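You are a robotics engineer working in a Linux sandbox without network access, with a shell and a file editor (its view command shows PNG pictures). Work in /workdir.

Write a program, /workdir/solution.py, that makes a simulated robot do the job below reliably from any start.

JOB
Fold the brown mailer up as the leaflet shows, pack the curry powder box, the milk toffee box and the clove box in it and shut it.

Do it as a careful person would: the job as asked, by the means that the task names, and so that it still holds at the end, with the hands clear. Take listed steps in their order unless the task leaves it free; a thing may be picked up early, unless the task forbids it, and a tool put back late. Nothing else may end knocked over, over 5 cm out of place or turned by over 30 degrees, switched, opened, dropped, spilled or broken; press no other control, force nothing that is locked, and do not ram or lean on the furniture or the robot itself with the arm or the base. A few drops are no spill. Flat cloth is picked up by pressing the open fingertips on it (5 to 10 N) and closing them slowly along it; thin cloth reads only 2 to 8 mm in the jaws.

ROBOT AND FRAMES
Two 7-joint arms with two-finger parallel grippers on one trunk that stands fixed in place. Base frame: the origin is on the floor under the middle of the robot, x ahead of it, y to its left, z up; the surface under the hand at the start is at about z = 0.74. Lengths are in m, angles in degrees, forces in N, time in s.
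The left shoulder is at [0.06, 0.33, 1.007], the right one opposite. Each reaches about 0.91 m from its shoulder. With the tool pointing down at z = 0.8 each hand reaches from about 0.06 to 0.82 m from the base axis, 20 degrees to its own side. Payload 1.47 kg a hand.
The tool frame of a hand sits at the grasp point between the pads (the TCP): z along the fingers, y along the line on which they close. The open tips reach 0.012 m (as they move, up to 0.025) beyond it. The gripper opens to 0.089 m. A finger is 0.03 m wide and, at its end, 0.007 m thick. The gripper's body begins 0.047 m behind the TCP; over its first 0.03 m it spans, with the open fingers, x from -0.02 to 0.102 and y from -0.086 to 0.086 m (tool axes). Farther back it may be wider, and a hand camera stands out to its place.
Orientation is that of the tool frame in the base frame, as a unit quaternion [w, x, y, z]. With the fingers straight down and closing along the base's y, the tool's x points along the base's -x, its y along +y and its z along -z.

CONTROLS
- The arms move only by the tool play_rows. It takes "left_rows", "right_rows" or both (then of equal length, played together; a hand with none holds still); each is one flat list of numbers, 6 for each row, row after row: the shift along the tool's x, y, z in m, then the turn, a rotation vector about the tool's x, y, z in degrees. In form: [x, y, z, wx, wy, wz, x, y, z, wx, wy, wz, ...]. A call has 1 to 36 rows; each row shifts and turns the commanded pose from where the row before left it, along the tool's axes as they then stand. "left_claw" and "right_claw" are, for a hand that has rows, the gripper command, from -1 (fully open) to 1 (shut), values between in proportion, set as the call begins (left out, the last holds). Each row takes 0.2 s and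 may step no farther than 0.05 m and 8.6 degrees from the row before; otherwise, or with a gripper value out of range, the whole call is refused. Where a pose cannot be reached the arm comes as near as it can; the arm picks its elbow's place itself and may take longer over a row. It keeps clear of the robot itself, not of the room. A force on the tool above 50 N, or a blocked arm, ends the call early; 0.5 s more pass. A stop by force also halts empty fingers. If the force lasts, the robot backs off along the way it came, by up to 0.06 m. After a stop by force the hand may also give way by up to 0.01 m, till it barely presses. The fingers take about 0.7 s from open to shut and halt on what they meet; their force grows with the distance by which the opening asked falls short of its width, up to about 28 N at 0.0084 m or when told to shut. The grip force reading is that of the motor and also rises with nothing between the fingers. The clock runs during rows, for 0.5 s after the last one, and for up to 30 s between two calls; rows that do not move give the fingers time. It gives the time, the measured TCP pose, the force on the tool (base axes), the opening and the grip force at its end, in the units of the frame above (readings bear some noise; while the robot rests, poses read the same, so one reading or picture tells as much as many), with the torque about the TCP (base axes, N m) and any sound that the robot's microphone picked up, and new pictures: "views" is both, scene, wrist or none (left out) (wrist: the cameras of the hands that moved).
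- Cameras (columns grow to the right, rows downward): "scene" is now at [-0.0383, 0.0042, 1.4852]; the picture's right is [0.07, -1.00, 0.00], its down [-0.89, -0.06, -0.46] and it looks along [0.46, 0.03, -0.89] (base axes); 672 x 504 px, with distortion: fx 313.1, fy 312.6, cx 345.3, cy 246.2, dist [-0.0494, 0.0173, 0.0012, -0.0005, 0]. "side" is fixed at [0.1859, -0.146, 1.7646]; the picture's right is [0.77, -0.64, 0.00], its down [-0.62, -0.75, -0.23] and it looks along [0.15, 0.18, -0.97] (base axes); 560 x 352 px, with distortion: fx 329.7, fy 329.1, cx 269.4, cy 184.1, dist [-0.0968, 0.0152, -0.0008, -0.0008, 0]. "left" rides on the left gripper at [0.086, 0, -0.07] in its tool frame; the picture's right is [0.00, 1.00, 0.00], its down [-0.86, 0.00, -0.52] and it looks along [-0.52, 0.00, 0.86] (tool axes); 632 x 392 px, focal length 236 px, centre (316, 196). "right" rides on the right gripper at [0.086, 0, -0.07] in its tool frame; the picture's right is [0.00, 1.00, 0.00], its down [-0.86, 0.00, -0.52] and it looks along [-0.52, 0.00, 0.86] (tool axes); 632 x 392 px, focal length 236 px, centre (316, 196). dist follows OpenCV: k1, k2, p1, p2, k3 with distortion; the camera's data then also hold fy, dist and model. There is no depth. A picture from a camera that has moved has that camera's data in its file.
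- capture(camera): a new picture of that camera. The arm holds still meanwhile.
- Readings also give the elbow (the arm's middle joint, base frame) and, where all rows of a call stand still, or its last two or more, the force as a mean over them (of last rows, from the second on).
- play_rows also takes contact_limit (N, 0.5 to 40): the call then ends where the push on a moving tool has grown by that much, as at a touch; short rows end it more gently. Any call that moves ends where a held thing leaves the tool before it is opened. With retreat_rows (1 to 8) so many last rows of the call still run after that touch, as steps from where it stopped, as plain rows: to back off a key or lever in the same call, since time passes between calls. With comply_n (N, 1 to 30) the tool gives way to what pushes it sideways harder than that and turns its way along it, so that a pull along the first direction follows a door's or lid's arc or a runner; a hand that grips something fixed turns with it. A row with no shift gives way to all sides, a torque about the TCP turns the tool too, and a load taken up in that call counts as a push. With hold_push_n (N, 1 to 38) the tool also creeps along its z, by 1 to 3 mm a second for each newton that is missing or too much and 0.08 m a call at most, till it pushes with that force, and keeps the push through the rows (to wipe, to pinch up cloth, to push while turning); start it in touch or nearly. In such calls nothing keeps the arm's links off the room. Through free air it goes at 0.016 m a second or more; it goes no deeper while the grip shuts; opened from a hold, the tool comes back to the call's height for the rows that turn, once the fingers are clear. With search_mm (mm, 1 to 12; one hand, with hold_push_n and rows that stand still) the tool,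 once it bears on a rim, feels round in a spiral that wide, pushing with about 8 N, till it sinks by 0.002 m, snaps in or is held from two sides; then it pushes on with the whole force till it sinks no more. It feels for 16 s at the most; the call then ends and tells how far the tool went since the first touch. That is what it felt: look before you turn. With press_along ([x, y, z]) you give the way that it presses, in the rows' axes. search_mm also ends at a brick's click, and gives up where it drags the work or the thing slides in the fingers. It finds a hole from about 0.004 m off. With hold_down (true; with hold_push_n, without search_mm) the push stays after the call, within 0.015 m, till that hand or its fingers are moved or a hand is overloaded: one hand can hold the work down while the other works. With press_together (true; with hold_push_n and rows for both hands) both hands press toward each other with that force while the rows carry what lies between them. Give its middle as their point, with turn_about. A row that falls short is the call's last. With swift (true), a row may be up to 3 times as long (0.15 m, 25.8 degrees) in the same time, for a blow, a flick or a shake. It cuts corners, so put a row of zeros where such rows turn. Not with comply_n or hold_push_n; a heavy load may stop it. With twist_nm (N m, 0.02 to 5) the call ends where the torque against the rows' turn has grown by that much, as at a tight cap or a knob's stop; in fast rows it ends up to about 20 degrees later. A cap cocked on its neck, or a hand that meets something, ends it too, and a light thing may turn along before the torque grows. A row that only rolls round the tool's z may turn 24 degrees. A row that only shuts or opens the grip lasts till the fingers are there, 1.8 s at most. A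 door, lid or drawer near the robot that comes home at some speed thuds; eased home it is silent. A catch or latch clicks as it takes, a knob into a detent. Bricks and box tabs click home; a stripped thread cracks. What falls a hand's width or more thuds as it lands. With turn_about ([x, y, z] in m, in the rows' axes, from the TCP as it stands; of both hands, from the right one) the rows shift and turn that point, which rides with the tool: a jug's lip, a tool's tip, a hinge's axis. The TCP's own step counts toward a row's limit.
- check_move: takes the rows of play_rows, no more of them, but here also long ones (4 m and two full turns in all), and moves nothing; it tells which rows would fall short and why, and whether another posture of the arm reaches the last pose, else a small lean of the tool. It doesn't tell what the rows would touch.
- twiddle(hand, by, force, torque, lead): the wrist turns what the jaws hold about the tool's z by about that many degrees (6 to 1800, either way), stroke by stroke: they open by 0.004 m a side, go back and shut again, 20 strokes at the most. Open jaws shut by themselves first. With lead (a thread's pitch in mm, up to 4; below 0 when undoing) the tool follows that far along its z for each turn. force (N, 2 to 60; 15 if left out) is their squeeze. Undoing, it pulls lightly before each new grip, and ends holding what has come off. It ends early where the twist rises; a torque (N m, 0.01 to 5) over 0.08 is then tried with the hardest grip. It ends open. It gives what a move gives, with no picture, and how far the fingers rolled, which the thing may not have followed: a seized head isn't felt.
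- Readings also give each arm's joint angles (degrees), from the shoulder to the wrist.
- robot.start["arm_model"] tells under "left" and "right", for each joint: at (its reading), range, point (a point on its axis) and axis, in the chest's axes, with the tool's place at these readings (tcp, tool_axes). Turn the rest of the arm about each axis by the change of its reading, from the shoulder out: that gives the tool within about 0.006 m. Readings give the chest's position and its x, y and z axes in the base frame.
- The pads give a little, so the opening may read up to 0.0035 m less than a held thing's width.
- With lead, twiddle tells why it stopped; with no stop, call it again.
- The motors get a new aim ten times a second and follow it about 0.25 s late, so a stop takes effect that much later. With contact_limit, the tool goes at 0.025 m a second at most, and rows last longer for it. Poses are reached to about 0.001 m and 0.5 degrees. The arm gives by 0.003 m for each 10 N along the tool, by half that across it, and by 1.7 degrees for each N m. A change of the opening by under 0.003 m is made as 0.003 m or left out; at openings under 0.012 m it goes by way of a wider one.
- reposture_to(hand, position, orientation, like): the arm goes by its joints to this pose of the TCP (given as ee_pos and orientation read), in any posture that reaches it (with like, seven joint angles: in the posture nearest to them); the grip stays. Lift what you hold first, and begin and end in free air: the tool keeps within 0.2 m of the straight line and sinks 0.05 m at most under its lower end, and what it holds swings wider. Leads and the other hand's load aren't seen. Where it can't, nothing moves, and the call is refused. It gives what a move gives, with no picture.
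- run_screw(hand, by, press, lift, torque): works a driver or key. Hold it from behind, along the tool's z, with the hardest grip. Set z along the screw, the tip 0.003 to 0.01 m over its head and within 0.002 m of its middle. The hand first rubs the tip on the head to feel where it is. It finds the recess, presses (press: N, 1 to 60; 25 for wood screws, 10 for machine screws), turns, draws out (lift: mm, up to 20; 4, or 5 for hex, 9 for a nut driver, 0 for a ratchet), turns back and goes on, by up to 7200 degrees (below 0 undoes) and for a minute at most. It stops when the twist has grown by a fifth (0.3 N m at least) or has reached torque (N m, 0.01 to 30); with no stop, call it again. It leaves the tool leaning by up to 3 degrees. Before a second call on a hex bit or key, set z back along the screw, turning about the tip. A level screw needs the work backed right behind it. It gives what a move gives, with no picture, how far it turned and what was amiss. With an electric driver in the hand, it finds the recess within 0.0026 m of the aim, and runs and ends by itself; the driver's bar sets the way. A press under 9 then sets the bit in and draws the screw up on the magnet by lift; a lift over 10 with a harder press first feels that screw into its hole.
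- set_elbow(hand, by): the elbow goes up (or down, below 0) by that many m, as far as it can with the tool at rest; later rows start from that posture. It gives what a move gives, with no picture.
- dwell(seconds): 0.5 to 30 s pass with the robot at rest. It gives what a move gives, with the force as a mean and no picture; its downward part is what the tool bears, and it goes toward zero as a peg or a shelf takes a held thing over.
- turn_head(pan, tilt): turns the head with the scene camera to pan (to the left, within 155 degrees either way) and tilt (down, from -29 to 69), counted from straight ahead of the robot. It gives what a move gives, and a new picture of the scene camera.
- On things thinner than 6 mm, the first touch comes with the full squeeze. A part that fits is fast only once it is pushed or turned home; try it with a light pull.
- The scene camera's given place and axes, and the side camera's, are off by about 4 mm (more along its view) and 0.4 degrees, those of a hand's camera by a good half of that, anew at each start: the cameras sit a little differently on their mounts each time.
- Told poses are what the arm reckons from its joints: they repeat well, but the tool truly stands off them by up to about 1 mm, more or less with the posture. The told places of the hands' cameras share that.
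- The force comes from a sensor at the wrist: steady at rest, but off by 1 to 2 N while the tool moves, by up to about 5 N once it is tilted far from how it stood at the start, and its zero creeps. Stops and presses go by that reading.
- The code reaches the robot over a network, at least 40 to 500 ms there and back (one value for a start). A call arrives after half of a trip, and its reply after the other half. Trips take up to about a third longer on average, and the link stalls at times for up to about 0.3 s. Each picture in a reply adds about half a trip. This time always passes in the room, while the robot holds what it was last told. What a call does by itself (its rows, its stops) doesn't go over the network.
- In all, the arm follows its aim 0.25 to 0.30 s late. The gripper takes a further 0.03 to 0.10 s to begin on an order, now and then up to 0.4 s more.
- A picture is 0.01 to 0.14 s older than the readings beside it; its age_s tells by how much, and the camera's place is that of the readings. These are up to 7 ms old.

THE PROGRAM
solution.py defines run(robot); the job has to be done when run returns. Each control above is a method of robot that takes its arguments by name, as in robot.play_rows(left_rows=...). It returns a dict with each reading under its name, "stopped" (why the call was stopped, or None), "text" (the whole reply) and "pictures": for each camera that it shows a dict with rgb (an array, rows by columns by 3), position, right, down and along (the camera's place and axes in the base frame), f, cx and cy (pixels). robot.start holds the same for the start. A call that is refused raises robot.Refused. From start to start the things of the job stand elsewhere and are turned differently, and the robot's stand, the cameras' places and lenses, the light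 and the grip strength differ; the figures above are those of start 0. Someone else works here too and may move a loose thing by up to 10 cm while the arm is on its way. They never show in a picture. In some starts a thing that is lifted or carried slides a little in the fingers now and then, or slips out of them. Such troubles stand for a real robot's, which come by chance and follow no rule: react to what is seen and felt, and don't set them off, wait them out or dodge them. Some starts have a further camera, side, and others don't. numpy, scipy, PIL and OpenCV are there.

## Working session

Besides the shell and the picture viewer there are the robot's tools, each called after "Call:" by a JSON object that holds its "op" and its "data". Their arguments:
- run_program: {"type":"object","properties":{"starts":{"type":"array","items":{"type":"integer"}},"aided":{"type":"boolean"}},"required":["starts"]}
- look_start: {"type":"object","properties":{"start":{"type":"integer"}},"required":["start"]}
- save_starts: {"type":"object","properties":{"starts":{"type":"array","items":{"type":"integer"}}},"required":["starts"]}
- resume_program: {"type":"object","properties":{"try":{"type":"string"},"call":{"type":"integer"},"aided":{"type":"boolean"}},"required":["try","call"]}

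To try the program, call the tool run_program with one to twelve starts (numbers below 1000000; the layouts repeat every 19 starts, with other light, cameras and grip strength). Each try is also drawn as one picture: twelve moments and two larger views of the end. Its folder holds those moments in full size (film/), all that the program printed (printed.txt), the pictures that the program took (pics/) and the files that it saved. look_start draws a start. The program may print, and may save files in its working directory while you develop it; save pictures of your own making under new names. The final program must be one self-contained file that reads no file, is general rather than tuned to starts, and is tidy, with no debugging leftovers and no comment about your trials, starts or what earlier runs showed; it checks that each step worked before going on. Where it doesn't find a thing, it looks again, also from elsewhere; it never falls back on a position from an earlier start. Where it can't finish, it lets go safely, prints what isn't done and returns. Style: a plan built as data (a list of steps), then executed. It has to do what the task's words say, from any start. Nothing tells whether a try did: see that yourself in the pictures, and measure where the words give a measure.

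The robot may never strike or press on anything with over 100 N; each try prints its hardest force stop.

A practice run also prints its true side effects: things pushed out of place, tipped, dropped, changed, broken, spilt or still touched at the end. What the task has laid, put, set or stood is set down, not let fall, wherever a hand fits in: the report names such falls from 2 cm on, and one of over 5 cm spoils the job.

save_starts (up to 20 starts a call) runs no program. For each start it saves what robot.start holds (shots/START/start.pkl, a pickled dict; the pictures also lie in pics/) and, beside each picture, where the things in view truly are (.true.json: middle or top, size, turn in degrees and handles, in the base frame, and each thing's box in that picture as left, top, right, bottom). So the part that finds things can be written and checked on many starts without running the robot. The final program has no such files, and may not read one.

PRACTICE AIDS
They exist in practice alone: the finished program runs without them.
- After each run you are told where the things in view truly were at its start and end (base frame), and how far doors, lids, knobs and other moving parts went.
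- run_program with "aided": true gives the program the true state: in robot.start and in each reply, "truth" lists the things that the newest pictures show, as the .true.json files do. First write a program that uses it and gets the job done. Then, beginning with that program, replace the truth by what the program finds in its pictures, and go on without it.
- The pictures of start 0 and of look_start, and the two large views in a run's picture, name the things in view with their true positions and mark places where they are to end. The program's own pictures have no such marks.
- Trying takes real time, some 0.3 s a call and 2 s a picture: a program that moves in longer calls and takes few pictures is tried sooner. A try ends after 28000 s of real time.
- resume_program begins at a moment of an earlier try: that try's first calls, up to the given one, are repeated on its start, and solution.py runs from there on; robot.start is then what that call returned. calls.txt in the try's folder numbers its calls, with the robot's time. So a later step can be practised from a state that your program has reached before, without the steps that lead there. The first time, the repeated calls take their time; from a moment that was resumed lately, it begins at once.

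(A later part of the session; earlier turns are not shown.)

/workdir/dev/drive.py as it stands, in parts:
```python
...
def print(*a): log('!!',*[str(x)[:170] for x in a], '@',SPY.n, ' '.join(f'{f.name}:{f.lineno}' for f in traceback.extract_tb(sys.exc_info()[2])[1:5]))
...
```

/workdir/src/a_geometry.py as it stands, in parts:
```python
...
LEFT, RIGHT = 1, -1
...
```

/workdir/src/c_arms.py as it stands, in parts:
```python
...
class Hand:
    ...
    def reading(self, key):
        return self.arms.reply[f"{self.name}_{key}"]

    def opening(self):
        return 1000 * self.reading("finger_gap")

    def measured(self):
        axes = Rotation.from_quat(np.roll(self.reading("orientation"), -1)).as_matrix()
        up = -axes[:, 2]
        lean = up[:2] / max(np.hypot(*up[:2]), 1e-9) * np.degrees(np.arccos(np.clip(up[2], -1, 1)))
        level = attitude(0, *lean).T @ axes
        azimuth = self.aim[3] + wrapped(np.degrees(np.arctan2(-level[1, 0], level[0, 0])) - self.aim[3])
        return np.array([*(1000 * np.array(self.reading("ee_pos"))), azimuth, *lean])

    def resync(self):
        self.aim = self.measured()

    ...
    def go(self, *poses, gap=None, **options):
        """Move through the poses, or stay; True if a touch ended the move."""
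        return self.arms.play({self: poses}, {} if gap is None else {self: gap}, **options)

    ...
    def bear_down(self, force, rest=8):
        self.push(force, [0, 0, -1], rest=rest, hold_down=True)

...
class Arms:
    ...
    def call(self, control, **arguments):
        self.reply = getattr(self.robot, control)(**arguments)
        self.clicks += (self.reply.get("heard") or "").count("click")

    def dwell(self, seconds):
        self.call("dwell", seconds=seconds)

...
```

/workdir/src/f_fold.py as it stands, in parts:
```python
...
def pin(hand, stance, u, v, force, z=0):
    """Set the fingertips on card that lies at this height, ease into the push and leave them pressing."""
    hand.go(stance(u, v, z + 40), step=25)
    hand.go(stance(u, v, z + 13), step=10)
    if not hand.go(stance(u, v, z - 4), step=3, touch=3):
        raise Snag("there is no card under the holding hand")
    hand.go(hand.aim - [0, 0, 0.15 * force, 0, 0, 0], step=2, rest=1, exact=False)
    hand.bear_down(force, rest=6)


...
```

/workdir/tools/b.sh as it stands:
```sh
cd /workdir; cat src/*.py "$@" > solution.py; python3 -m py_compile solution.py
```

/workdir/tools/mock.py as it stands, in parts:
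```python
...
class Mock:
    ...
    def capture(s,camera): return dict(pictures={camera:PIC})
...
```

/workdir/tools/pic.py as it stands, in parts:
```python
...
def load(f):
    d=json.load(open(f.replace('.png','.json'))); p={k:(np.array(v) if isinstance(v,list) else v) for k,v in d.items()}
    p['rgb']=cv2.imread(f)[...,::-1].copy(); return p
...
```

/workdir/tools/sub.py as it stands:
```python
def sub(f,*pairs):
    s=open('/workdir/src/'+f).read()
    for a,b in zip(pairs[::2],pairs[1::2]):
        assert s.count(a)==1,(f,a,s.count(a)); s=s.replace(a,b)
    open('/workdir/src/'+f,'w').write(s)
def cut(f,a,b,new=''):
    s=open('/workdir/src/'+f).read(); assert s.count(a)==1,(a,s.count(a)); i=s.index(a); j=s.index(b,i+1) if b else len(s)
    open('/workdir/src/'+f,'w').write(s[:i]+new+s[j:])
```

```bash
cd /workdir; for r in runs/069_start* runs/067_start*; do awk -v r=$(basename $r) '/^== 4 /{f=1} /^== 5 /{f=0} f&&/ELBOW/{e=$0} f&&/TOUCH/&&!d{getline; print r, substr($0,1,70), substr(e,index(e,"]")+1); d=1}' $r/log.txt; done; cat dev/hook.py | cut -c1-220
```

```text
069_start133 217 traced r[-3.5 -40.1 4.9] F[-6.2 -3.8 21.4]    [ -57. -227. 1260.] [-24. -36.  59. 135.  44.  61. 102.]
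069_start134 200 traced r[-2.9 -39.3 5.4] F[-4.8 -4.9 21.9]    [ -73. -251. 1261.] [-15. -36.  54. 138.  41.  59. 110.]
069_start135 200 traced r[-4.4 -40.3 5.9] F[-2.1 -4.2 12.5] STOP stopped in row 4 (  [ -72. -260. 1264.] [-10. -34.  63. 133.  38.  55. 135.]
069_start136 204 traced r[-2.9 -38.5 3.8] F[-5.3 -5.4 20.6]    [ -41. -225. 1267.] [-26. -31.  70. 128.  40.  56. 121.]
069_start138 205 traced r[-3.3 -38.7 5.4] F[-6.2 -6.2 21.5]    [ -68. -240. 1260.] [-17. -35.  65. 132.  42.  58. 124.]
069_start139 206 traced r[-2.2 -38.1 5.1] F[-6.4 -5.4 20.8]    [ -35. -218. 1266.] [-30. -32.  70. 128.  42.  58. 113.]
069_start140 205 traced r[-3.6 -40.8 5.4] F[-5. -5. 21.7]    [ -68. -253. 1264.] [-16. -36.  49. 140.  40.  59. 105.]
069_start147 217 traced r[-3.3 -39.1 4.3] F[-3.1 -6.5 19.9]    [ -17. -207. 1267.] [-37. -28.  87. 118.  36.  54. 136.]
069_start148 214 traced r[-4.9 -39.3 5.6] F[-6.2 -4.4 21.8]    [ -72. -254. 1263.] [-15. -37.  49. 141.  40.  60. 105.]
069_start149 212 traced r[-2.6 -39.6 5.7] F[-7.3 -2.8 20.4]    [  17. -190. 1266.] [-52. -29.  82. 120.  44.  62.  92.]
069_start151 188 traced r[-2.5 -39.8 5.7] F[-6. -5. 20.1]    [ -30. -203. 1261.] [-36. -32.  80. 122.  43.  59. 114.]
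069_start181 212 traced r[-3.2 -39.7 4.7] F[-4.2 -7.9 22.1]    [ -87. -279. 1261.] [ -3. -36.  54. 139.  37.  57. 131.]
067_start124 236 traced r[-3.1 -40.5 5.1] F[-3.4 -7.3 21.5]    [ -77. -272. 1265.] [ -6. -34.  57. 137.  37.  55. 132.]
067_start125 197 traced r[-2.4 -38.1 4.7] F[-3.5 -6.1 20.9]    [ -66. -245. 1263.] [-15. -33.  69. 130.  39.  55. 135.]
067_start126 177 traced r[-3. -39.9 5.5] F[-5.3 -4.3 22.1]    [ -69. -252. 1264.] [-15. -35.  54. 138.  41.  58. 110.]
067_start127 189 traced r[-2.6 -39.7 5.6] F[-6.5 -4.7 20.4]    [ -40. -219. 1265.] [-29. -32.  70. 128.  42.  57. 114.]
067_start128 206 traced r[-3.2 -39.8 4.5] F[-6.3 -3.7 19.6]    [  23. -181. 1262.] [-56. -28.  97. 111.  41.  61. 103.]
067_start129 200 traced r[-3.2 -39.1 5. ] F[-6.8 -3.8 21.6]    [ -41. -215. 1262.] [-32. -35.  59. 135.  44.  61.  97.]
067_start130 202 traced r[-1.6 -39.2 5.5] F[-5.2 -5.9 20. ]   
067_start131 198 traced r[-2.7 -38.4 5.5] F[-4.9 -4.2 20.5]    [ -38. -207. 1259.] [-33. -33.  74. 125.  44.  60. 110.]
067_start132 183 traced r[-2.6 -39.8 5.2] F[-6.2 -5.4 20.7]    [ -37. -211. 1262.] [-31. -32.  76. 124.  43.  58. 114.]
067_start143 206 traced r[-3.1 -38.3 5.3] F[-3.2 -6.2 21.7]    [ -84. -271. 1261.] [ -6. -36.  57. 137.  38.  56. 131.]
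067_start162 236 traced r[-3.1 -40.3 4.9] F[-3. -6.3 21.9]    [ -85. -274. 1261.] [ -5. -36.  55. 138.  38.  56. 130.]


# ---- dev hook
import pickle, sys, time
np.set_printoptions(suppress=True,linewidth=200,precision=1)
LOG=open('log.txt','w')
def log(*a): LOG.write(' '.join(map(str,a))+'\n'); LOG.flush()
SHORT={'back wall':'B','front wall':'F','lid':'Lid','tuck flap':'T'}
def short(n):
    n=n.replace('brown mailer ','')
    if n in SHORT: return SHORT[n]
    w=n.split(); return w[0][0]+{'back ear':'BE','front ear':'FE','outer wall':'O','inner wall':'I','wall top':'Top','lid wing':'W'}[' '.join(w[1:])]
def true_pose(T):
    m=T['brown mailer']; O=np.array(m['centre'][:2])*1000; yaw=m['yaw']+90
    K={'left outer wall':(0,95.8),'right outer wall':(0,-95.8),'back wall':(56.5,0),'front wall':(-56.5,0)}
    a=[(0,0)]; q=[O]
    for k,v in K.items():
        if 'brown mailer '+k in T: a.append(v); q.append(np.array(T['brown mailer '+k]['pivot'][:2])*1000)
    a=np.array(a)@[1,1j]; q=np.array(q)@[1,1j]
    if len(a)>2:
        w=np.degrees(np.angle(np.sum((q-q.mean())*np.conj(a-a.mean())))); yaw=(yaw+w)/2
        o=np.mean(q-a*np.exp(1j*np.radians(yaw))); O=o.real,o.imag
    return np.array([*O,yaw])
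xyz=lambda b:np.array([b.state[k] for k in('x','y','yaw')])
class Spy:
    def __init__(s,r,n=0): s.r=r; s.start=r.start; s.Refused=r.Refused; s.n=n; s.truth={t['name']:t for t in r.start.get('truth',[])}; s.job=None; s.track=[]
    def __getattr__(s,name):
        def call(**k):
            rep=getattr(s.r,name)(**k); s.n+=1
            if rep.get('truth'): s.truth={t['name']:t for t in rep['truth']}
            f=sys._getframe(1); who=[]
            while f and len(who)<2:
                if f.f_code.co_name not in('play','go','push','call','bear_down','rise','dwell','spied','release'): who.append(f'{f.f_code.co_name}')
                f=f.f_back
            if name in('play_rows','dwell') and s.job and k.get('seconds',1):
                A=s.job.arms; old=A.reply; A.reply=rep; fr=s.job.mailer.frame; txt=''
                for h in A.hands.values():
                    if h.name+'_rows' in k or name=='dwell' and np.linalg.norm(h.force(fr))<15 and h.tip(fr)[2]<190:
                        e=h.measured()-h.aim; txt+=f" {h.name[0]}{h.tip(fr)} F{h.force(fr)}"
                        if h.name+'_claw' in k: txt+=f' g{h.opening():.1f}'
                        J=np.array(rep[h.name+'_joint angles'])
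                        if not rep['stopped'] and 'hold_push_n' not in k and (np.linalg.norm(e[:3])>7 or np.linalg.norm(e[3:])>2.5) and name!='dwell' and sys._getframe(4).f_code.co_name not in('rise','release'): txt+=f" 
                        s.track.append((s.n,who[0],h.name,h.measured(),h.opening(),J,np.array(rep[h.name+'_elbow']),xyz(s.job.mailer)))
                    elif np.linalg.norm(h.force(fr))>6: txt+=f" ({h.force(fr)[2]:.0f})"
                A.reply=old; st=rep['stopped']
                log(s.n,who[0],' '.join(txt.replace('[ ','[').split()).replace('[ ','['),('TOUCH' if 'as much as' in st else 'HELD' if 'held thing' in st else 'STOP '+st[:90]) if st else '',rep.get('heard') or '')
            if name=='set_elbow': log('   ELBOW',s.n,k['hand'],'%.2f'%k['by'],np.round(1000*np.array(s.job.arms.reply[k['hand']+'_elbow'])),np.round(1000*np.array(rep[k['hand']+'_elbow'])),np.round(rep[k['hand']+'_joint 
            for c,p in (rep.get('pictures') or {}).items():
                pickle.dump(dict(p={k:v for k,v in p.items() if k!='rgb'},truth=s.truth,who=who,state=s.job.mailer.state if s.job else None),open(f'cap_{s.n:03d}_{c}.pkl','wb'))
            return rep
        return call
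    def angles(s): return ' '.join(f"{short(n)}={t['now']+0:.0f}" for n,t in sorted(s.truth.items()) if 'now' in t and 'mailer' in n and abs(t['now'])>1)
    def error(s,b): return xyz(b)-true_pose(s.truth) if 'brown mailer' in s.truth else None
```

```bash
cd /workdir; cat > dev/e18.py <<'EOF'

def run(robot):
    np.set_printoptions(suppress=True,linewidth=200,precision=1)
    A=Arms(robot); h=A.hands[RIGHT]; h.resync()
    def show(t): print(t, h.measured()[:3], np.array(h.reading("contact_force")), A.reply.get("right_mean force"), round(A.reply["t"],1))
    show("start")
    start=h.aim.copy()
    for d in (2,4,6,8):
        h.go(start-[0,0,d,0,0,0],step=2,rest=2,exact=False); show(f"down {d}")
    A.dwell(10); show("dwell")
    A.hands[LEFT].go(A.hands[LEFT].aim+[0,0,20,0,0,0]); show("other moved")
    A.dwell(20); show("dwell")
    for f in (20,25,25):
        try: h.bear_down(f,rest=6)
        except Snag as e: print(e)
        show(f"bear {f}")
        for i in range(4): A.dwell(0.5); show("  dwell")
EOF
sh tools/b.sh dev/e18.py
```

```text
(no output)
```

Call:
{"op": "resume_program", "data": {"try": "069_start135", "call": 199}}

```text
start 135: the program ran to its end; ended at 604 s after 22 calls; force stops 0; side effects: mailer is still touched; picture: runs/071_start135/film.png
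truly, at the start (base frame, m): brown mailer middle [0.31, 0.188, 0.741], turned -72.0 degrees; curry powder box middle [0.281, -0.125, 0.75], turned -23.0 degrees; brown mailer inside top [0.314, 0.189, 0.743], turned -72.0 degrees; milk toffee box middle [0.381, -0.119, 0.749], turned -111.0 degrees; clove box middle [0.472, -0.105, 0.749], turned 95.0 degrees; cup lid middle [0.567, -0.3, 0.746], turned 90.0 degrees; cup lid middle [0.485, -0.322, 0.746], turned 90.0 degrees; cup lid middle [0.481, -0.404, 0.746], turned 90.0 degrees; box cover middle [0.65, -0.452, 0.767], turned 90.0 degrees; cup lid middle [0.485, -0.485, 0.746], turned 90.0 degrees; brown mailer back wall middle [0.392, 0.216, 0.741], turned to -0.0 degrees (shut 90.0, open 0.0); brown mailer lid middle [0.473, 0.243, 0.741], turned to -0.0 degrees (shut 90.0, open 0.0); brown mailer right back ear middle [0.428, 0.104, 0.741], turned to 0.0 degrees (shut 90.0, open 0.0); brown mailer right lid wing middle [0.508, 0.141, 0.741], turned to 0.0 degrees (shut 90.0, open 0.0); brown mailer right outer wall middle [0.35, 0.068, 0.741], turned to -0.0 degrees (shut 90.0, open 0.0); brown mailer tuck flap middle [0.551, 0.268, 0.741], turned to -0.0 degrees (shut 90.0, open 0.0)
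truly, at the end (base frame, m): brown mailer middle [0.345, 0.168, 0.741], turned -102.0 degrees; curry powder box middle [0.281, -0.125, 0.75], turned -23.0 degrees; brown mailer inside top [0.349, 0.167, 0.743], turned -102.0 degrees; milk toffee box middle [0.381, -0.119, 0.749], turned -111.0 degrees; clove box middle [0.472, -0.105, 0.749], turned 95.0 degrees; brown mailer right front ear middle [0.291, 0.081, 0.773], turned to 80.4 degrees (shut 90.0, open 0.0); brown mailer right back ear middle [0.363, 0.064, 0.775], turned to 77.6 degrees (shut 90.0, open 0.0); brown mailer front wall middle [0.286, 0.181, 0.772], turned to 83.6 degrees (shut 90.0, open 0.0); brown mailer back wall middle [0.407, 0.155, 0.771], turned to 77.5 degrees (shut 90.0, open 0.0); brown mailer right outer wall middle [0.319, 0.044, 0.742], turned to 0.1 degrees (shut 90.0, open 0.0); brown mailer right wall top middle [0.312, 0.011, 0.742], turned to -0.6 degrees (shut 90.0, open 0.0); brown mailer lid middle [0.424, 0.151, 0.855], turned to 0.5 degrees (shut 90.0, open 0.0); brown mailer right lid wing middle [0.402, 0.047, 0.855], turned to 0.0 degrees (shut 90.0, open 0.0); brown mailer right inner wall middle [0.305, -0.021, 0.742], turned to 0.5 degrees (shut 90.0, open 0.0); brown mailer left lid wing middle [0.447, 0.256, 0.855], turned to 0.1 degrees (shut 90.0, open 0.0); brown mailer left front ear middle [0.307, 0.296, 0.77], turned to -9.4 degrees (shut 90.0, open 0.0)
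truly, parts that move: brown mailer back wall turns from 90 (shut) to 0 (open) degrees: -0 at the start, -0 to 146.7 on the way, 77.5 at the end; brown mailer lid turns from 90 (shut) to 0 (open) degrees: -0 at the start, -0.1 to 13.9 on the way, 0.5 at the end; brown mailer right back ear turns from 90 (shut) to 0 (open) degrees: 0 at the start, -23.7 to 133.2 on the way, 77.6 at the end; brown mailer right lid wing turns from 90 (shut) to 0 (open) degrees: 0 at the start, 0 to 0 on the way, 0 at the end; brown mailer right outer wall turns from 90 (shut) to 0 (open) degrees: -0 at the start, -2.4 to 0.7 on the way, 0.1 at the end; brown mailer tuck flap turns from 90 (shut) to 0 (open) degrees: -0 at the start, -0 to 4.3 on the way, 1.2 at the end; brown mailer right inner wall turns from 90 (shut) to 0 (open) degrees: 0 at the start, 0 to 1.5 on the way, 0.5 at the end; brown mailer left inner wall turns from 90 (shut) to 0 (open) degrees: 0 at the start, 0 to 0 on the way, -0 at the end
start [327.4 122.4 770.1] [0.3 0.2 1.2] None 539.2
down 2 [327.4 122.4 769.9] [ 0.7 -0.1  3.4] [0.64, -0.17, 3.43] 540.8
down 4 [327.4 122.4 769.6] [-0.7 -1.6  8.2] [-0.63, -1.58, 7.96] 542.4
down 6 [327.4 122.5 769.5] [-1.4 -2.5 10.7] [-1.46, -2.55, 10.7] 544.0
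down 8 [327.5 122.5 769.4] [-2.7 -3.9 15. ] [-2.8, -4.0, 15.06] 545.6
dwell [327.6 122.8 769.5] [-2.3 -3.4 14.7] [-2.57, -3.68, 14.9] 556.6
other moved [327.7 122.8 769.5] [-2.6 -3.7 15.4] None 557.9
dwell [328.1 123.2 769.3] [-1.7 -2.6 14.3] [-2.0, -3.02, 14.47] 578.9
bear 20 [328.2 123.2 769.2] [-4.7 -4.8 20.9] [-4.21, -4.35, 19.63] 581.1
  dwell [328.3 123.3 769.2] [-4.7 -4.7 21. ] [-4.64, -4.77, 21.04] 582.6
  dwell [328.3 123.3 769.2] [-4.5 -4.6 20.9] [-4.58, -4.69, 20.96] 584.1
  dwell [328.4 123.4 769.2] [-4.5 -4.5 20.8] [-4.49, -4.58, 20.91] 585.6
  dwell [328.4 123.4 769.2] [-4.4 -4.5 20.8] [-4.4, -4.5, 20.82] 587.0
bear 25 [328.4 123.5 769.1] [-4.3 -5.5 24.6] [-4.46, -5.5, 24.3] 589.3
  dwell [328.5 123.5 769.1] [-4.3 -5.4 24.7] [-4.32, -5.46, 24.63] 590.8
  dwell [328.5 123.6 769.1] [-4.2 -5.4 24.5] [-4.23, -5.38, 24.57] 592.3
  dwell [328.5 123.6 769.1] [-4.1 -5.2 24.5] [-4.17, -5.26, 24.51] 593.9
  dwell [328.6 123.7 769.1] [-4.4 -5.5 24.6] [-4.24, -5.39, 24.52] 595.4
bear 25 [328.5 123.9 769.2] [-4.4 -5.6 24.6] [-4.43, -5.62, 24.83] 597.7
  dwell [328.5 124.  769.2] [-4.2 -5.4 24.4] [-4.28, -5.48, 24.5] 599.3
  dwell [328.5 124.  769.2] [-4.2 -5.4 24.4] [-4.2, -5.38, 24.43] 600.7
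  dwell [328.6 124.1 769.2] [-4.1 -5.3 24.3] [-4.12, -5.3, 24.33] 602.3
  dwell [328.6 124.1 769.2] [-4.  -5.2 24.2] [-4.06, -5.18, 24.29] 603.7
```

```bash
cd /workdir; cat > dev/e18.py <<'EOF'

def run(robot):
    np.set_printoptions(suppress=True,linewidth=200,precision=1)
    A=Arms(robot); h=A.hands[RIGHT]; h.resync()
    def show(t): print(t, h.measured()[:3], np.array(h.reading("contact_force")), np.array(h.reading("joint angles")), np.round(1000*np.array(h.reading("elbow"))))
    show("start")
    start=h.aim.copy()
    for pre,elbow in ((0,0),(0,0),(0,0),(4,0),(4,0),(10,0),(10,0),(10,0),(0,-0.03),(0,0),(0,0),(4,0),(10,0)):
        if elbow: 
            h.go(start+[0,0,15,0,0,0],exact=False); A.call("set_elbow",hand="right",by=elbow); h.go(start,step=3,exact=False); show("elbow")
        try:
            if pre: h.go(start-[0,0,pre,0,0,0],step=2,rest=1,exact=False)
            h.bear_down(25,rest=6)
        except Snag as e: print(str(e)[:90])
        show(f"pre {pre}")
        h.resync(); h.go(start+[0,0,10,0,0,0],step=5,exact=False); h.go(start,step=3,exact=False)
EOF
sh tools/b.sh dev/e18.py
```

```text
(no output)
```

Call:
{"op": "resume_program", "data": {"try": "069_start135", "call": 199}}

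```text
start 135: the program ran to its end; ended at 631 s after 49 calls; force stops 1, the hardest at 50 N; side effects: mailer is still touched; picture: runs/072_start135/film.png
truly, at the start (base frame, m): brown mailer middle [0.31, 0.188, 0.741], turned -72.0 degrees; curry powder box middle [0.281, -0.125, 0.75], turned -23.0 degrees; brown mailer inside top [0.314, 0.189, 0.743], turned -72.0 degrees; milk toffee box middle [0.381, -0.119, 0.749], turned -111.0 degrees; clove box middle [0.472, -0.105, 0.749], turned 95.0 degrees; cup lid middle [0.567, -0.3, 0.746], turned 90.0 degrees; cup lid middle [0.485, -0.322, 0.746], turned 90.0 degrees; cup lid middle [0.481, -0.404, 0.746], turned 90.0 degrees; box cover middle [0.65, -0.452, 0.767], turned 90.0 degrees; cup lid middle [0.485, -0.485, 0.746], turned 90.0 degrees; brown mailer back wall middle [0.392, 0.216, 0.741], turned to -0.0 degrees (shut 90.0, open 0.0); brown mailer lid middle [0.473, 0.243, 0.741], turned to -0.0 degrees (shut 90.0, open 0.0); brown mailer right back ear middle [0.428, 0.104, 0.741], turned to 0.0 degrees (shut 90.0, open 0.0); brown mailer right lid wing middle [0.508, 0.141, 0.741], turned to 0.0 degrees (shut 90.0, open 0.0); brown mailer right outer wall middle [0.35, 0.068, 0.741], turned to -0.0 degrees (shut 90.0, open 0.0); brown mailer tuck flap middle [0.551, 0.268, 0.741], turned to -0.0 degrees (shut 90.0, open 0.0)
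truly, at the end (base frame, m): brown mailer middle [0.346, 0.168, 0.741], turned -103.0 degrees; curry powder box middle [0.281, -0.125, 0.75], turned -23.0 degrees; brown mailer inside top [0.35, 0.167, 0.743], turned -103.0 degrees; milk toffee box middle [0.381, -0.119, 0.749], turned -111.0 degrees; clove box middle [0.472, -0.105, 0.749], turned 95.0 degrees; brown mailer right front ear middle [0.29, 0.082, 0.774], turned to 80.3 degrees (shut 90.0, open 0.0); brown mailer right back ear middle [0.363, 0.064, 0.775], turned to 77.6 degrees (shut 90.0, open 0.0); brown mailer front wall middle [0.287, 0.181, 0.771], turned to 81.6 degrees (shut 90.0, open 0.0); brown mailer right outer wall middle [0.319, 0.045, 0.742], turned to 0.1 degrees (shut 90.0, open 0.0); brown mailer back wall middle [0.408, 0.155, 0.771], turned to 77.2 degrees (shut 90.0, open 0.0); brown mailer right wall top middle [0.311, 0.012, 0.742], turned to -0.5 degrees (shut 90.0, open 0.0); brown mailer lid middle [0.426, 0.151, 0.855], turned to 0.5 degrees (shut 90.0, open 0.0); brown mailer right lid wing middle [0.403, 0.046, 0.855], turned to 0.0 degrees (shut 90.0, open 0.0); brown mailer right inner wall middle [0.304, -0.021, 0.742], turned to 0.5 degrees (shut 90.0, open 0.0); brown mailer left lid wing middle [0.449, 0.255, 0.855], turned to 0.1 degrees (shut 90.0, open 0.0); brown mailer left front ear middle [0.308, 0.297, 0.77], turned to -9.3 degrees (shut 90.0, open 0.0)
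truly, parts that move: brown mailer back wall turns from 90 (shut) to 0 (open) degrees: -0 at the start, -0 to 77.5 on the way, 77.2 at the end; brown mailer lid turns from 90 (shut) to 0 (open) degrees: -0 at the start, -0 to 0.6 on the way, 0.5 at the end; brown mailer right back ear turns from 90 (shut) to 0 (open) degrees: 0 at the start, 0 to 77.7 on the way, 77.6 at the end; brown mailer right lid wing turns from 90 (shut) to 0 (open) degrees: 0 at the start, 0 to 0 on the way, 0 at the end; brown mailer right outer wall turns from 90 (shut) to 0 (open) degrees: -0 at the start, -0 to 0.1 on the way, 0.1 at the end; brown mailer tuck flap turns from 90 (shut) to 0 (open) degrees: -0 at the start, -0 to -0 on the way, -0 at the end; brown mailer right front ear turns from 90 (shut) to 0 (open) degrees: 80.4 at the start, 80.3 to 80.4 on the way, 80.3 at the end; brown mailer front wall turns from 90 (shut) to 0 (open) degrees: 83.8 at the start, 81.6 to 83.8 on the way, 81.6 at the end
start [327.4 122.4 770.1] [0.3 0.2 1.2] [-68.5 -36.9 129.5 123.5  56.5  29.3 122.8] [  23. -127. 1221.]
stopped in row 4 (right hand): the force on the tool passed its limit at 50 N (the reading
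pre 0 [327.5 122.7 769.9] [-0.2 -0.1  1.8] [-68.3 -37.1 129.3 123.4  56.9  29.4 122.7] [  23. -126. 1221.]
pre 0 [329.3 123.6 769.2] [-6.5 -5.7 25.3] [-68.4 -37.7 129.1 122.9  57.5  29.9 122.5] [  22. -124. 1218.]
pre 0 [327.8 121.8 769.1] [-5.3 -6.  25.7] [-67.7 -37.8 128.5 123.3  57.7  30.1 122.1] [  20. -124. 1218.]
pre 4 [327.9 122.2 769.1] [-5.2 -7.3 25.1] [-67.2 -38.3 127.9 123.   58.   30.6 122.1] [  18. -123. 1217.]
pre 4 [327.  123.  769.3] [-7.4 -5.5 25.1] [-67.  -38.5 127.7 123.   58.7  30.9 121.7] [  17. -123. 1216.]
pre 10 [327.7 122.9 769.1] [-7.1 -5.3 25.3] [-66.5 -39.  127.  122.8  59.2  31.3 121.2] [  15. -122. 1215.]
pre 10 [328.4 121.9 769.2] [-6.  -5.9 25.1] [-66.1 -39.3 126.5 123.   60.1  31.4 120.5] [  13. -121. 1214.]
pre 10 [328.3 121.6 769.1] [-4.6 -5.2 24.7] [-65.4 -39.8 125.9 123.   60.6  31.7 120.7] [  11. -120. 1213.]
elbow [327.1 122.6 769.9] [ 0.  -0.2  0.2] [-58.6 -48.  116.6 121.6  70.   40.7 115.8] [ -22. -106. 1185.]
pre 0 [328.1 123.7 769. ] [-6.4 -5.9 24.2] [-58.9 -48.4 116.8 121.2  70.1  40.9 116. ] [ -21. -105. 1184.]
pre 0 [327.4 122.6 769.3] [-6.3 -5.1 24.6] [-58.4 -48.3 116.7 121.8  71.   40.2 115.4] [ -23. -106. 1184.]
pre 0 [327.5 122.4 769.3] [-6.2 -4.8 25. ] [-58.2 -48.7 116.4 121.7  70.8  40.5 116. ] [ -24. -105. 1183.]
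pre 4 [327.7 122.  768.9] [-6.5 -5.  25.3] [-58.4 -48.8 116.2 121.4  70.4  41.3 115.9] [ -24. -104. 1182.]
pre 10 [328.  122.1 769. ] [-6.5 -5.9 24.7] [-58.  -48.9 116.1 121.8  71.4  40.7 115.6] [ -25. -105. 1182.]
```

```bash
cd /workdir; sed -n 208,217p runs/070_start201/calls.txt; cat > dev/e18.py <<'EOF'

def run(robot):
    np.set_printoptions(suppress=True,linewidth=200,precision=1)
    A=Arms(robot); h=A.hands[RIGHT]; h.resync()
    def show(t): print(t, h.measured(), np.array(h.reading("contact_force")), np.array(h.reading("joint angles")), np.round(1000*np.array(h.reading("elbow"))))
    show("start")
    start=h.aim.copy()
    try:
        h.go(start-[0,0,10,0,0,0],step=2,rest=2,exact=False); show("pre")
        h.bear_down(25,rest=6)
    except Snag as e: print(str(e)[:90])
    show("end")
EOF
sh tools/b.sh dev/e18.py
```

```text
208 533.1 s set_elbow
209 534.8 s play_rows
210 536.2 s play_rows
211 537.7 s play_rows
212 539.7 s play_rows
213 541.4 s play_rows
214 543.0 s play_rows
215 544.5 s play_rows
216 546.8 s play_rows
217 548.0 s play_rows
```

Call:
{"op": "resume_program", "data": {"try": "070_start201", "call": 212}}

```text
start 201: the program ran to its end; ended at 544 s after 2 calls; force stops 0; side effects: mailer is still touched; picture: runs/073_start201/film.png
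truly, at the start (base frame, m): brown mailer middle [0.427, 0.208, 0.741], turned -82.0 degrees; curry powder box middle [0.334, -0.08, 0.75], turned -175.0 degrees; brown mailer inside top [0.431, 0.209, 0.743], turned -82.0 degrees; milk toffee box middle [0.37, -0.202, 0.749], turned 85.0 degrees; clove box middle [0.605, 0.03, 0.749], turned 93.0 degrees; brown mailer left outer wall middle [0.41, 0.334, 0.741], turned to -0.0 degrees (shut 90.0, open 0.0); brown mailer left wall top middle [0.406, 0.367, 0.741], turned to 0.0 degrees (shut 90.0, open 0.0); brown mailer left back ear middle [0.496, 0.336, 0.741], turned to 0.0 degrees (shut 90.0, open 0.0); brown mailer left inner wall middle [0.401, 0.4, 0.741], turned to 0.0 degrees (shut 90.0, open 0.0); brown mailer left front ear middle [0.327, 0.313, 0.741], turned to -0.0 degrees (shut 90.0, open 0.0); press spindle middle [0.545, 0.505, 0.789], turned 0.0 degrees; brown mailer back wall middle [0.514, 0.22, 0.741], turned to -0.0 degrees (shut 90.0, open 0.0); brown mailer front wall middle [0.341, 0.197, 0.741], turned to 0.0 degrees (shut 90.0, open 0.0); brown mailer right inner wall middle [0.453, 0.016, 0.741], turned to 0.0 degrees (shut 90.0, open 0.0); brown mailer left lid wing middle [0.584, 0.337, 0.741], turned to 0.0 degrees (shut 90.0, open 0.0); cup lid middle [0.535, -0.322, 0.746], turned 90.0 degrees
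truly, at the end (base frame, m): brown mailer middle [0.445, 0.145, 0.741], turned -86.0 degrees; curry powder box middle [0.334, -0.081, 0.75], turned -175.0 degrees; brown mailer inside top [0.449, 0.145, 0.743], turned -86.0 degrees; milk toffee box middle [0.37, -0.202, 0.749], turned 85.0 degrees; clove box middle [0.605, 0.03, 0.749], turned 93.0 degrees; brown mailer right front ear middle [0.416, 0.046, 0.773], turned to 80.8 degrees (shut 90.0, open 0.0); brown mailer right back ear middle [0.492, 0.05, 0.776], turned to 77.6 degrees (shut 90.0, open 0.0); brown mailer front wall middle [0.385, 0.141, 0.771], turned to 83.2 degrees (shut 90.0, open 0.0); brown mailer right outer wall middle [0.454, 0.019, 0.742], turned to 0.2 degrees (shut 90.0, open 0.0); brown mailer back wall middle [0.51, 0.149, 0.771], turned to 74.7 degrees (shut 90.0, open 0.0); brown mailer right wall top middle [0.456, -0.015, 0.742], turned to -0.7 degrees (shut 90.0, open 0.0); brown mailer lid middle [0.532, 0.151, 0.853], turned to 0.5 degrees (shut 90.0, open 0.0); brown mailer right lid wing middle [0.539, 0.044, 0.854], turned to 0.0 degrees (shut 90.0, open 0.0); brown mailer right inner wall middle [0.458, -0.048, 0.742], turned to 0.6 degrees (shut 90.0, open 0.0); brown mailer left lid wing middle [0.525, 0.258, 0.854], turned to 0.0 degrees (shut 90.0, open 0.0); brown mailer left front ear middle [0.377, 0.258, 0.77], turned to -1.0 degrees (shut 90.0, open 0.0)
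truly, parts that move: brown mailer left outer wall turns from 90 (shut) to 0 (open) degrees: -0 at the start, -0 to 0.7 on the way, 0.1 at the end; brown mailer left wall top turns from 90 (shut) to 0 (open) degrees: 0 at the start, 0 to 0 on the way, -0 at the end; brown mailer left back ear turns from 90 (shut) to 0 (open) degrees: 0 at the start, -21.6 to 0.1 on the way, -7 at the end; brown mailer left inner wall turns from 90 (shut) to 0 (open) degrees: 0 at the start, 0 to 0 on the way, -0 at the end; brown mailer left front ear turns from 90 (shut) to 0 (open) degrees: -0 at the start, -13.1 to -0 on the way, -1 at the end; brown mailer back wall turns from 90 (shut) to 0 (open) degrees: -0 at the start, -0.1 to 145.9 on the way, 74.7 at the end; brown mailer front wall turns from 90 (shut) to 0 (open) degrees: 0 at the start, 0 to 141.2 on the way, 83.2 at the end; brown mailer right inner wall turns from 90 (shut) to 0 (open) degrees: 0 at the start, 0 to 1.5 on the way, 0.6 at the end
start [441.1  96.6 770.  273.9  -4.5 -12.2] [0.2 0.3 1. ] [-82.6 -48.1 123.9 110.8  67.6  45.1  89.4] [  72.  -89. 1181.]
pre [441.4  96.8 769.3 273.8  -4.5 -12.1] [-4.9 -3.4 16.4] [-82.6 -48.3 123.9 110.7  67.8  45.   89.5] [  72.  -88. 1180.]
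end [442.2  97.4 769.2 273.8  -4.8 -12.2] [-6.7 -4.6 23.3] [-82.6 -48.5 123.9 110.5  67.9  45.   89.6] [  72.  -87. 1179.]
```

```bash
cd /workdir; python3 - <<'EOF'
exec(open('tools/sub.py').read())
sub('f_fold.py','0.15 * force, 0, 0, 0], step=2, rest=1','0.35 * force, 0, 0, 0], step=2, rest=2')
EOF
awk '$2>985 && $2<1130' runs/070_start191/calls.txt | awk '{printf "%s:%s:%s ", $1,$2,substr($4,1,4)}'; echo; ls runs/070_start191/pics | grep png | awk -F_ '$1>395 && $1<490' | tr '\n' ' '
```

```text
415:986.8:play 416:988.1:play 417:995.4:play 418:997.9:play 419:999.5:play 420:1001.0:play 421:1003.3:play 422:1004.5:play 423:1005.6:play 424:1006.7:play 425:1008.2:play 426:1010.4:play 427:1013.3:play 428:1015.7:play 429:1017.0:play 430:1017.3:capt 431:1019.3:play 432:1021.4:play 433:1021.7:capt 434:1023.6:play 435:1025.4:play 436:1026.9:play 437:1029.2:play 438:1030.4:play 439:1031.7:play 440:1032.9:play 441:1033.2:capt 442:1034.5:play 443:1035.7:play 444:1036.0:capt 445:1039.1:play 446:1039.4:capt 447:1042.0:play 448:1043.2:play 449:1043.5:capt 450:1047.0:play 451:1048.1:play 452:1049.4:play 453:1049.7:capt 454:1051.8:play 455:1054.6:play 456:1056.9:play 457:1061.2:play 458:1062.8:play 459:1065.1:play 460:1066.5:play 461:1066.9:capt 462:1069.4:play 463:1070.8:play 464:1071.1:capt 465:1072.9:play 466:1075.8:play 467:1076.1:capt 468:1078.0:play 469:1078.3:capt 470:1080.7:play 471:1082.8:play 472:1085.1:play 473:1086.5:play 474:1090.4:play 475:1090.7:capt 476:1094.0:play 477:1096.6:play 478:1099.5:play 479:1102.0:play 480:1103.0:play 481:1105.1:play 482:1106.5:play 483:1108.0:play 484:1110.3:play 485:1112.5:play 486:1114.2:play 487:1116.6:play 488:1116.8:capt 489:1119.7:play 490:1120.0:capt 491:1121.8:play 492:1122.1:capt 493:1122.8:capt 494:1127.6:play 495:1129.0:play 496:1129.3:capt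 
399_right.png 450_right.png 455_right.png 456_right.png 459_right.png 461_right.png 468_left.png 484_right.png 487_right.png 
```

```bash
cd /workdir; cat runs/070_start191/pics/450_right.json | head -c 600; echo; ls runs/070_start191/pics | grep png | awk -F_ '$1>380 && $1<560' | tr '\n' ' '; echo; grep capt runs/070_start191/calls.txt | awk '$1>380 && $1<560{printf "%s ",$1}'
```

```text
{"position": [0.2806, -0.0033, 1.0349], "right": [0.0005, 1.0, -0.0049], "down": [0.8555, 0.0021, 0.5177], "along": [0.5177, -0.0045, -0.8555], "f": 236.5, "cx": 316.0, "cy": 196.0, "age_s": 0.034}
381_left.png 389_left.png 390_left.png 399_right.png 450_right.png 455_right.png 456_right.png 459_right.png 461_right.png 468_left.png 484_right.png 487_right.png 495_right.png 499_right.png 501_right.png 504_right.png 508_left.png 516_left.png 519_right.png 522_right.png 524_right.png 531_left.png 544_right.png 546_right.png 548_right.png 549_right.png 552_right.png 554_right.png 
397 402 403 406 408 414 430 433 441 444 446 449 453 461 464 467 469 475 488 490 492 493 496 498 504 515 517 519 520 523 525 531 538 540 542 544 553 556 
```

```bash
cd /workdir; python3 - <<'EOF'
from PIL import Image
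import json
ns=['455_right','459_right','461_right','468_left','484_right','487_right']
im=Image.new('RGB',(3*474,2*294))
for i,n in enumerate(ns):
    im.paste(Image.open(f'runs/070_start191/pics/{n}.png').convert('RGB').resize((474,294)),((i%3)*474,(i//3)*294))
    j=json.load(open(f'runs/070_start191/pics/{n}.json')); print(n,j['position'],j['along'])
im.save('/tmp/m.png')
EOF
awk '$1>395 && $1<416' runs/070_start191/calls.txt | awk '{printf "%s:%s:%s ", $1,$2,substr($4,1,4)}'
```

```text
455_right [0.2814, -0.0038, 1.0358] [0.5176, -0.0014, -0.8557]
459_right [0.4685, -0.2082, 0.9686] [0.7259, 0.0814, -0.683]
461_right [0.4696, -0.2095, 0.8684] [0.7262, 0.0813, -0.6827]
468_left [0.2801, 0.2966, 1.0345] [0.5114, -0.0029, -0.8593]
484_right [0.2833, -0.0014, 1.1049] [0.5159, -0.0046, -0.8566]
487_right [0.2913, 0.1432, 1.0361] [0.5157, 0.0051, -0.8567]
396:953.6:play 397:953.9:capt 398:955.5:play 399:957.3:play 400:960.3:repo 401:962.3:play 402:962.6:capt 403:963.3:capt 404:965.1:play 405:968.0:play 406:968.3:capt 407:970.7:play 408:971.1:capt 409:972.8:play 410:974.8:play 411:977.1:play 412:978.6:play 413:983.2:play 414:983.5:capt 415:986.8:play 
```

View /tmp/m.png

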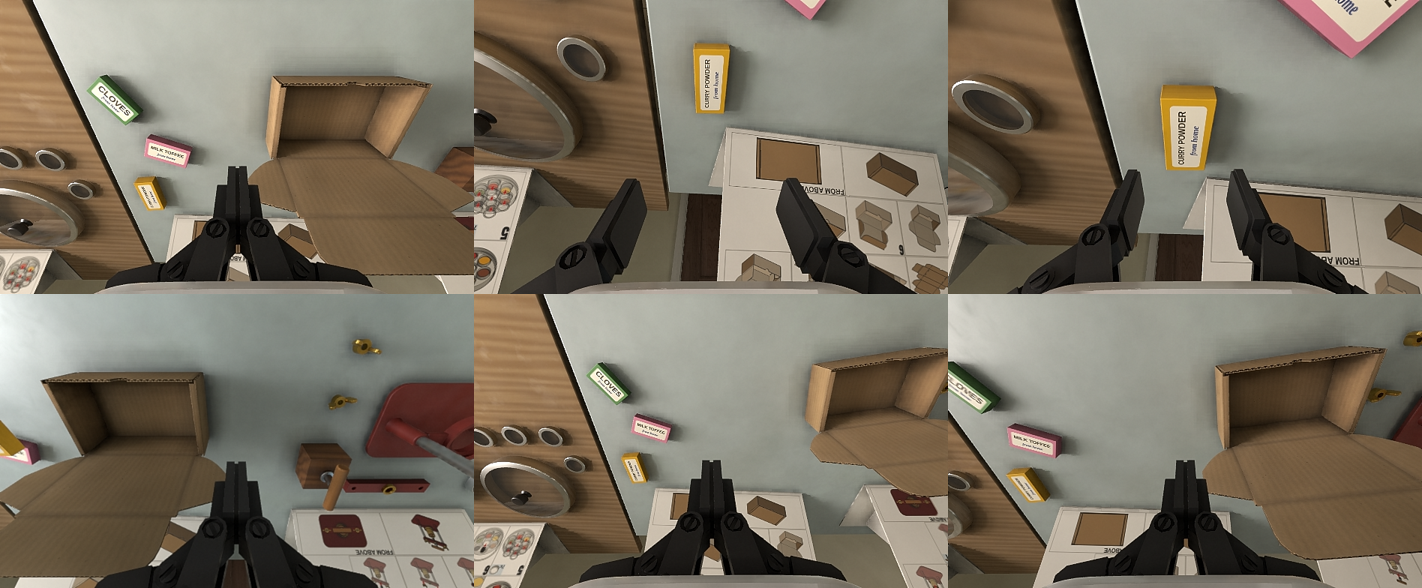

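```bash
cd /workdir; cat > dev/e18.py <<'EOF'

def run(robot):
    np.set_printoptions(suppress=True,linewidth=200,precision=1)
    A=Arms(robot); h=A.hands[RIGHT]; h.resync()
    def show(t):
        T={}
        for c in ("right","left","scene"):
            T|={x["name"]:x for x in robot.capture(camera=c).get("truth",[])}
        print(t, h.measured(), round(h.opening(),1), np.array(h.reading("contact_force")))
        for k in ("curry powder box","brown mailer"): print("    ",k,{a:b for a,b in T.get(k,{}).items() if a not in("name","box")})
    show("start")
    start=h.aim.copy()
    for d in (60,100,140):
        h.go(start+[0,d,0,0,0,0],step=25,exact=False); show(d)
EOF
sh tools/b.sh dev/e18.py
```

```text
(no output)
```

Call:
{"op": "resume_program", "data": {"try": "070_start191", "call": 414, "aided": true}}

```text
start 191: the program ran to its end; ended at 993 s after 15 calls; force stops 0; side effects: gift curry is still touched; picture: runs/074_start191/film.png
truly, at the start (base frame, m): brown mailer middle [0.395, 0.163, 0.741], turned -125.0 degrees; curry powder box middle [0.577, -0.196, 0.75], turned -175.0 degrees; brown mailer inside top [0.398, 0.161, 0.743], turned -125.0 degrees; milk toffee box middle [0.464, -0.135, 0.749], turned 69.0 degrees; clove box middle [0.366, -0.2, 0.749], turned 35.0 degrees; brown mailer back wall middle [0.467, 0.113, 0.741], turned to -0.0 degrees (shut 90.0, open 0.0); brown mailer left outer wall middle [0.467, 0.267, 0.741], turned to -0.0 degrees (shut 90.0, open 0.0); brown mailer front wall middle [0.324, 0.212, 0.741], turned to 0.0 degrees (shut 90.0, open 0.0); brown mailer left back ear middle [0.532, 0.211, 0.741], turned to 0.0 degrees (shut 90.0, open 0.0); brown mailer left wall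 top middle [0.486, 0.295, 0.741], turned to 0.0 degrees (shut 90.0, open 0.0); brown mailer left front ear middle [0.391, 0.308, 0.741], turned to -0.0 degrees (shut 90.0, open 0.0); brown mailer right outer wall middle [0.323, 0.059, 0.741], turned to -0.0 degrees (shut 90.0, open 0.0); brown mailer lid middle [0.537, 0.065, 0.741], turned to -0.0 degrees (shut 90.0, open 0.0); brown mailer left inner wall middle [0.505, 0.322, 0.741], turned to 0.0 degrees (shut 90.0, open 0.0); brown mailer right back ear middle [0.399, 0.018, 0.741], turned to 0.0 degrees (shut 90.0, open 0.0); brown mailer left lid wing middle [0.598, 0.153, 0.741], turned to 0.0 degrees (shut 90.0, open 0.0)
truly, at the end (base frame, m): brown mailer middle [0.384, 0.205, 0.741], turned -89.0 degrees; curry powder box middle [0.389, 0.087, 0.813], turned -180.0 degrees; brown mailer inside top [0.388, 0.205, 0.743], turned -89.0 degrees; milk toffee box middle [0.464, -0.135, 0.749], turned 69.0 degrees; clove box middle [0.366, -0.2, 0.749], turned 35.0 degrees; brown mailer right wall top middle [0.386, 0.113, 0.803], turned to 81.2 degrees (shut 90.0, open 0.0); brown mailer right lid wing middle [0.444, 0.1, 0.858], turned to 0.0 degrees (shut 90.0, open 0.0); brown mailer right outer wall middle [0.386, 0.109, 0.772], turned to 89.6 degrees (shut 90.0, open 0.0); brown mailer right inner wall middle [0.386, 0.116, 0.774], turned to 98.1 degrees (shut 90.0, open 0.0); brown mailer right front ear middle [0.354, 0.112, 0.771], turned to 89.5 degrees (shut 90.0, open 0.0); brown mailer right back ear middle [0.418, 0.113, 0.771], turned to 89.5 degrees (shut 90.0, open 0.0); brown mailer tuck flap middle [0.441, 0.207, 0.939], turned to 0.9 degrees (shut 90.0, open 0.0); brown mailer left lid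 wing middle [0.439, 0.313, 0.858], turned to 0.1 degrees (shut 90.0, open 0.0); brown mailer lid middle [0.442, 0.207, 0.857], turned to 0.6 degrees (shut 90.0, open 0.0); brown mailer front wall middle [0.327, 0.204, 0.772], turned to 89.2 degrees (shut 90.0, open 0.0); brown mailer back wall middle [0.441, 0.207, 0.772], turned to 89.2 degrees (shut 90.0, open 0.0)
truly, parts that move: brown mailer back wall turns from 90 (shut) to 0 (open) degrees: -0 at the start, -0 to 147.1 on the way, 89.2 at the end; brown mailer left outer wall turns from 90 (shut) to 0 (open) degrees: -0 at the start, -0 to 90.4 on the way, 89.5 at the end; brown mailer front wall turns from 90 (shut) to 0 (open) degrees: 0 at the start, 0 to 143.6 on the way, 89.2 at the end; brown mailer left back ear turns from 90 (shut) to 0 (open) degrees: 0 at the start, -24.8 to 134 on the way, 89.5 at the end; brown mailer left wall top turns from 90 (shut) to 0 (open) degrees: 0 at the start, 0 to 99.2 on the way, 86.6 at the end; brown mailer left front ear turns from 90 (shut) to 0 (open) degrees: -0 at the start, -19.9 to 139.7 on the way, 89.5 at the end; brown mailer right outer wall turns from 90 (shut) to 0 (open) degrees: -0 at the start, -2.6 to 90.4 on the way, 89.6 at the end; brown mailer lid turns from 90 (shut) to 0 (open) degrees: -0 at the start, -0.2 to 14.5 on the way, 0.6 at the end
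start [382.2 -52.7 846.6 179.9 -15.9   0. ] 40.0 [ 0.8 -1.1  0.2]
     curry powder box {'centre': [0.389, -0.052, 0.814], 'size': [0.085, 0.04, 0.02], 'yaw': -180.0, 'tilt': 6, 'foot_top_z': [0.799, 0.829]}
     brown mailer {'centre': [0.386, 0.148, 0.741], 'size': [0.191, 0.113, 0.003], 'yaw': -90.0, 'tilt': 0, 'foot_top_z': [0.74, 0.743]}
60 [382.4   7.7 846.8 179.8 -15.9   0.1] 40.0 [ 1.  -1.   0.2]
     curry powder box {'centre': [0.388, 0.008, 0.814], 'size': [0.085, 0.04, 0.02], 'yaw': -180.0, 'tilt': 6, 'foot_top_z': [0.799, 0.829]}
     brown mailer {'centre': [0.386, 0.148, 0.741], 'size': [0.191, 0.113, 0.003], 'yaw': -90.0, 'tilt': 0, 'foot_top_z': [0.74, 0.743]}
100 [383.2  47.3 846.1 179.8 -15.9   0.1] 40.0 [ 0.6 -0.9  0. ]
     curry powder box {'centre': [0.389, 0.048, 0.813], 'size': [0.085, 0.04, 0.02], 'yaw': -180.0, 'tilt': 6, 'foot_top_z': [0.799, 0.828]}
     brown mailer {'centre': [0.385, 0.166, 0.741], 'size': [0.191, 0.113, 0.003], 'yaw': -89.0, 'tilt': 0, 'foot_top_z': [0.74, 0.743]}
140 [382.4  87.1 846.  179.9 -15.9   0. ] 40.0 [ 0.7 -1.1  0.1]
     curry powder box {'centre': [0.389, 0.087, 0.813], 'size': [0.085, 0.04, 0.02], 'yaw': -180.0, 'tilt': 6, 'foot_top_z': [0.799, 0.828]}
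     brown mailer {'centre': [0.384, 0.205, 0.741], 'size': [0.191, 0.113, 0.003], 'yaw': -89.0, 'tilt': 0, 'foot_top_z': [0.74, 0.743]}
```

```bash
cd /workdir; awk '$1>440 && $1<540' runs/070_start199/calls.txt | awk '{printf "%s:%.0f:%s ", $1,$2,substr($4,1,1)}'; echo;  ls runs/070_start199/pics | grep png | awk -F_ '$1>480 && $1<600' | tr '\n' ' '
```

```text
441:966:p 442:968:p 443:969:p 444:971:p 445:973:p 446:975:p 447:976:p 448:980:p 449:982:p 450:983:r 451:985:p 452:985:c 453:988:p 454:988:c 455:990:p 456:990:c 457:991:c 458:996:p 459:999:p 460:999:c 461:1001:p 462:1001:c 463:1003:p 464:1004:c 465:1006:p 466:1006:c 467:1008:p 468:1009:p 469:1010:p 470:1012:p 471:1014:p 472:1016:p 473:1018:p 474:1020:p 475:1024:p 476:1025:p 477:1028:r 478:1030:p 479:1030:c 480:1031:p 481:1032:p 482:1032:c 483:1034:p 484:1034:c 485:1036:p 486:1037:c 487:1038:p 488:1039:p 489:1039:c 490:1041:p 491:1043:p 492:1043:c 493:1045:p 494:1045:c 495:1046:p 496:1048:p 497:1050:p 498:1052:p 499:1056:p 500:1056:c 501:1059:p 502:1062:p 503:1064:p 504:1066:p 505:1067:p 506:1069:p 507:1070:c 508:1072:p 509:1072:c 510:1074:p 511:1074:c 512:1077:p 513:1077:c 514:1079:p 515:1082:p 516:1084:p 517:1086:p 518:1088:p 519:1090:p 520:1091:p 521:1092:p 522:1093:c 523:1095:p 524:1097:p 525:1098:c 526:1106:p 527:1107:p 528:1109:p 529:1111:p 530:1113:p 531:1113:c 532:1116:p 533:1117:s 534:1118:p 535:1120:p 536:1126:p 537:1132:d 538:1135:p 539:1138:p 
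482_right.png 484_right.png 490_left.png 504_right.png 506_right.png 509_right.png 510_right.png 513_right.png 515_right.png 517_right.png 519_right.png 532_right.png 535_right.png 537_right.png 539_right.png 542_right.png 546_right.png 548_right.png 554_left.png 561_right.png 563_right.png 565_right.png 567_left.png 576_left.png 579_right.png 586_left.png 
```

```bash
cd /workdir; python3 - <<'EOF'
from PIL import Image
import json
ns=['510_right','513_right','515_right','517_right','519_right','539_right']
im=Image.new('RGB',(3*400,2*248))
for i,n in enumerate(ns):
    im.paste(Image.open(f'runs/070_start199/pics/{n}.png').convert('RGB').resize((400,248)),((i%3)*400,(i//3)*248))
    j=json.load(open(f'runs/070_start199/pics/{n}.json')); print(n,j['position'],j['along'])
im.save('/tmp/m.png')
EOF
```

```text
510_right [0.2893, 0.0368, 1.0368] [0.516, -0.0023, -0.8566]
513_right [0.639, -0.1167, 0.9691] [-0.6608, -0.3259, -0.6762]
515_right [0.6427, -0.1188, 0.8698] [-0.6599, -0.3242, -0.6778]
517_right [0.6759, -0.1273, 0.9697] [-0.6701, -0.2975, -0.6801]
519_right [0.7187, -0.1345, 0.8711] [-0.6696, -0.298, -0.6804]
539_right [0.2895, 0.038, 1.0372] [0.5153, -0.0054, -0.857]
```

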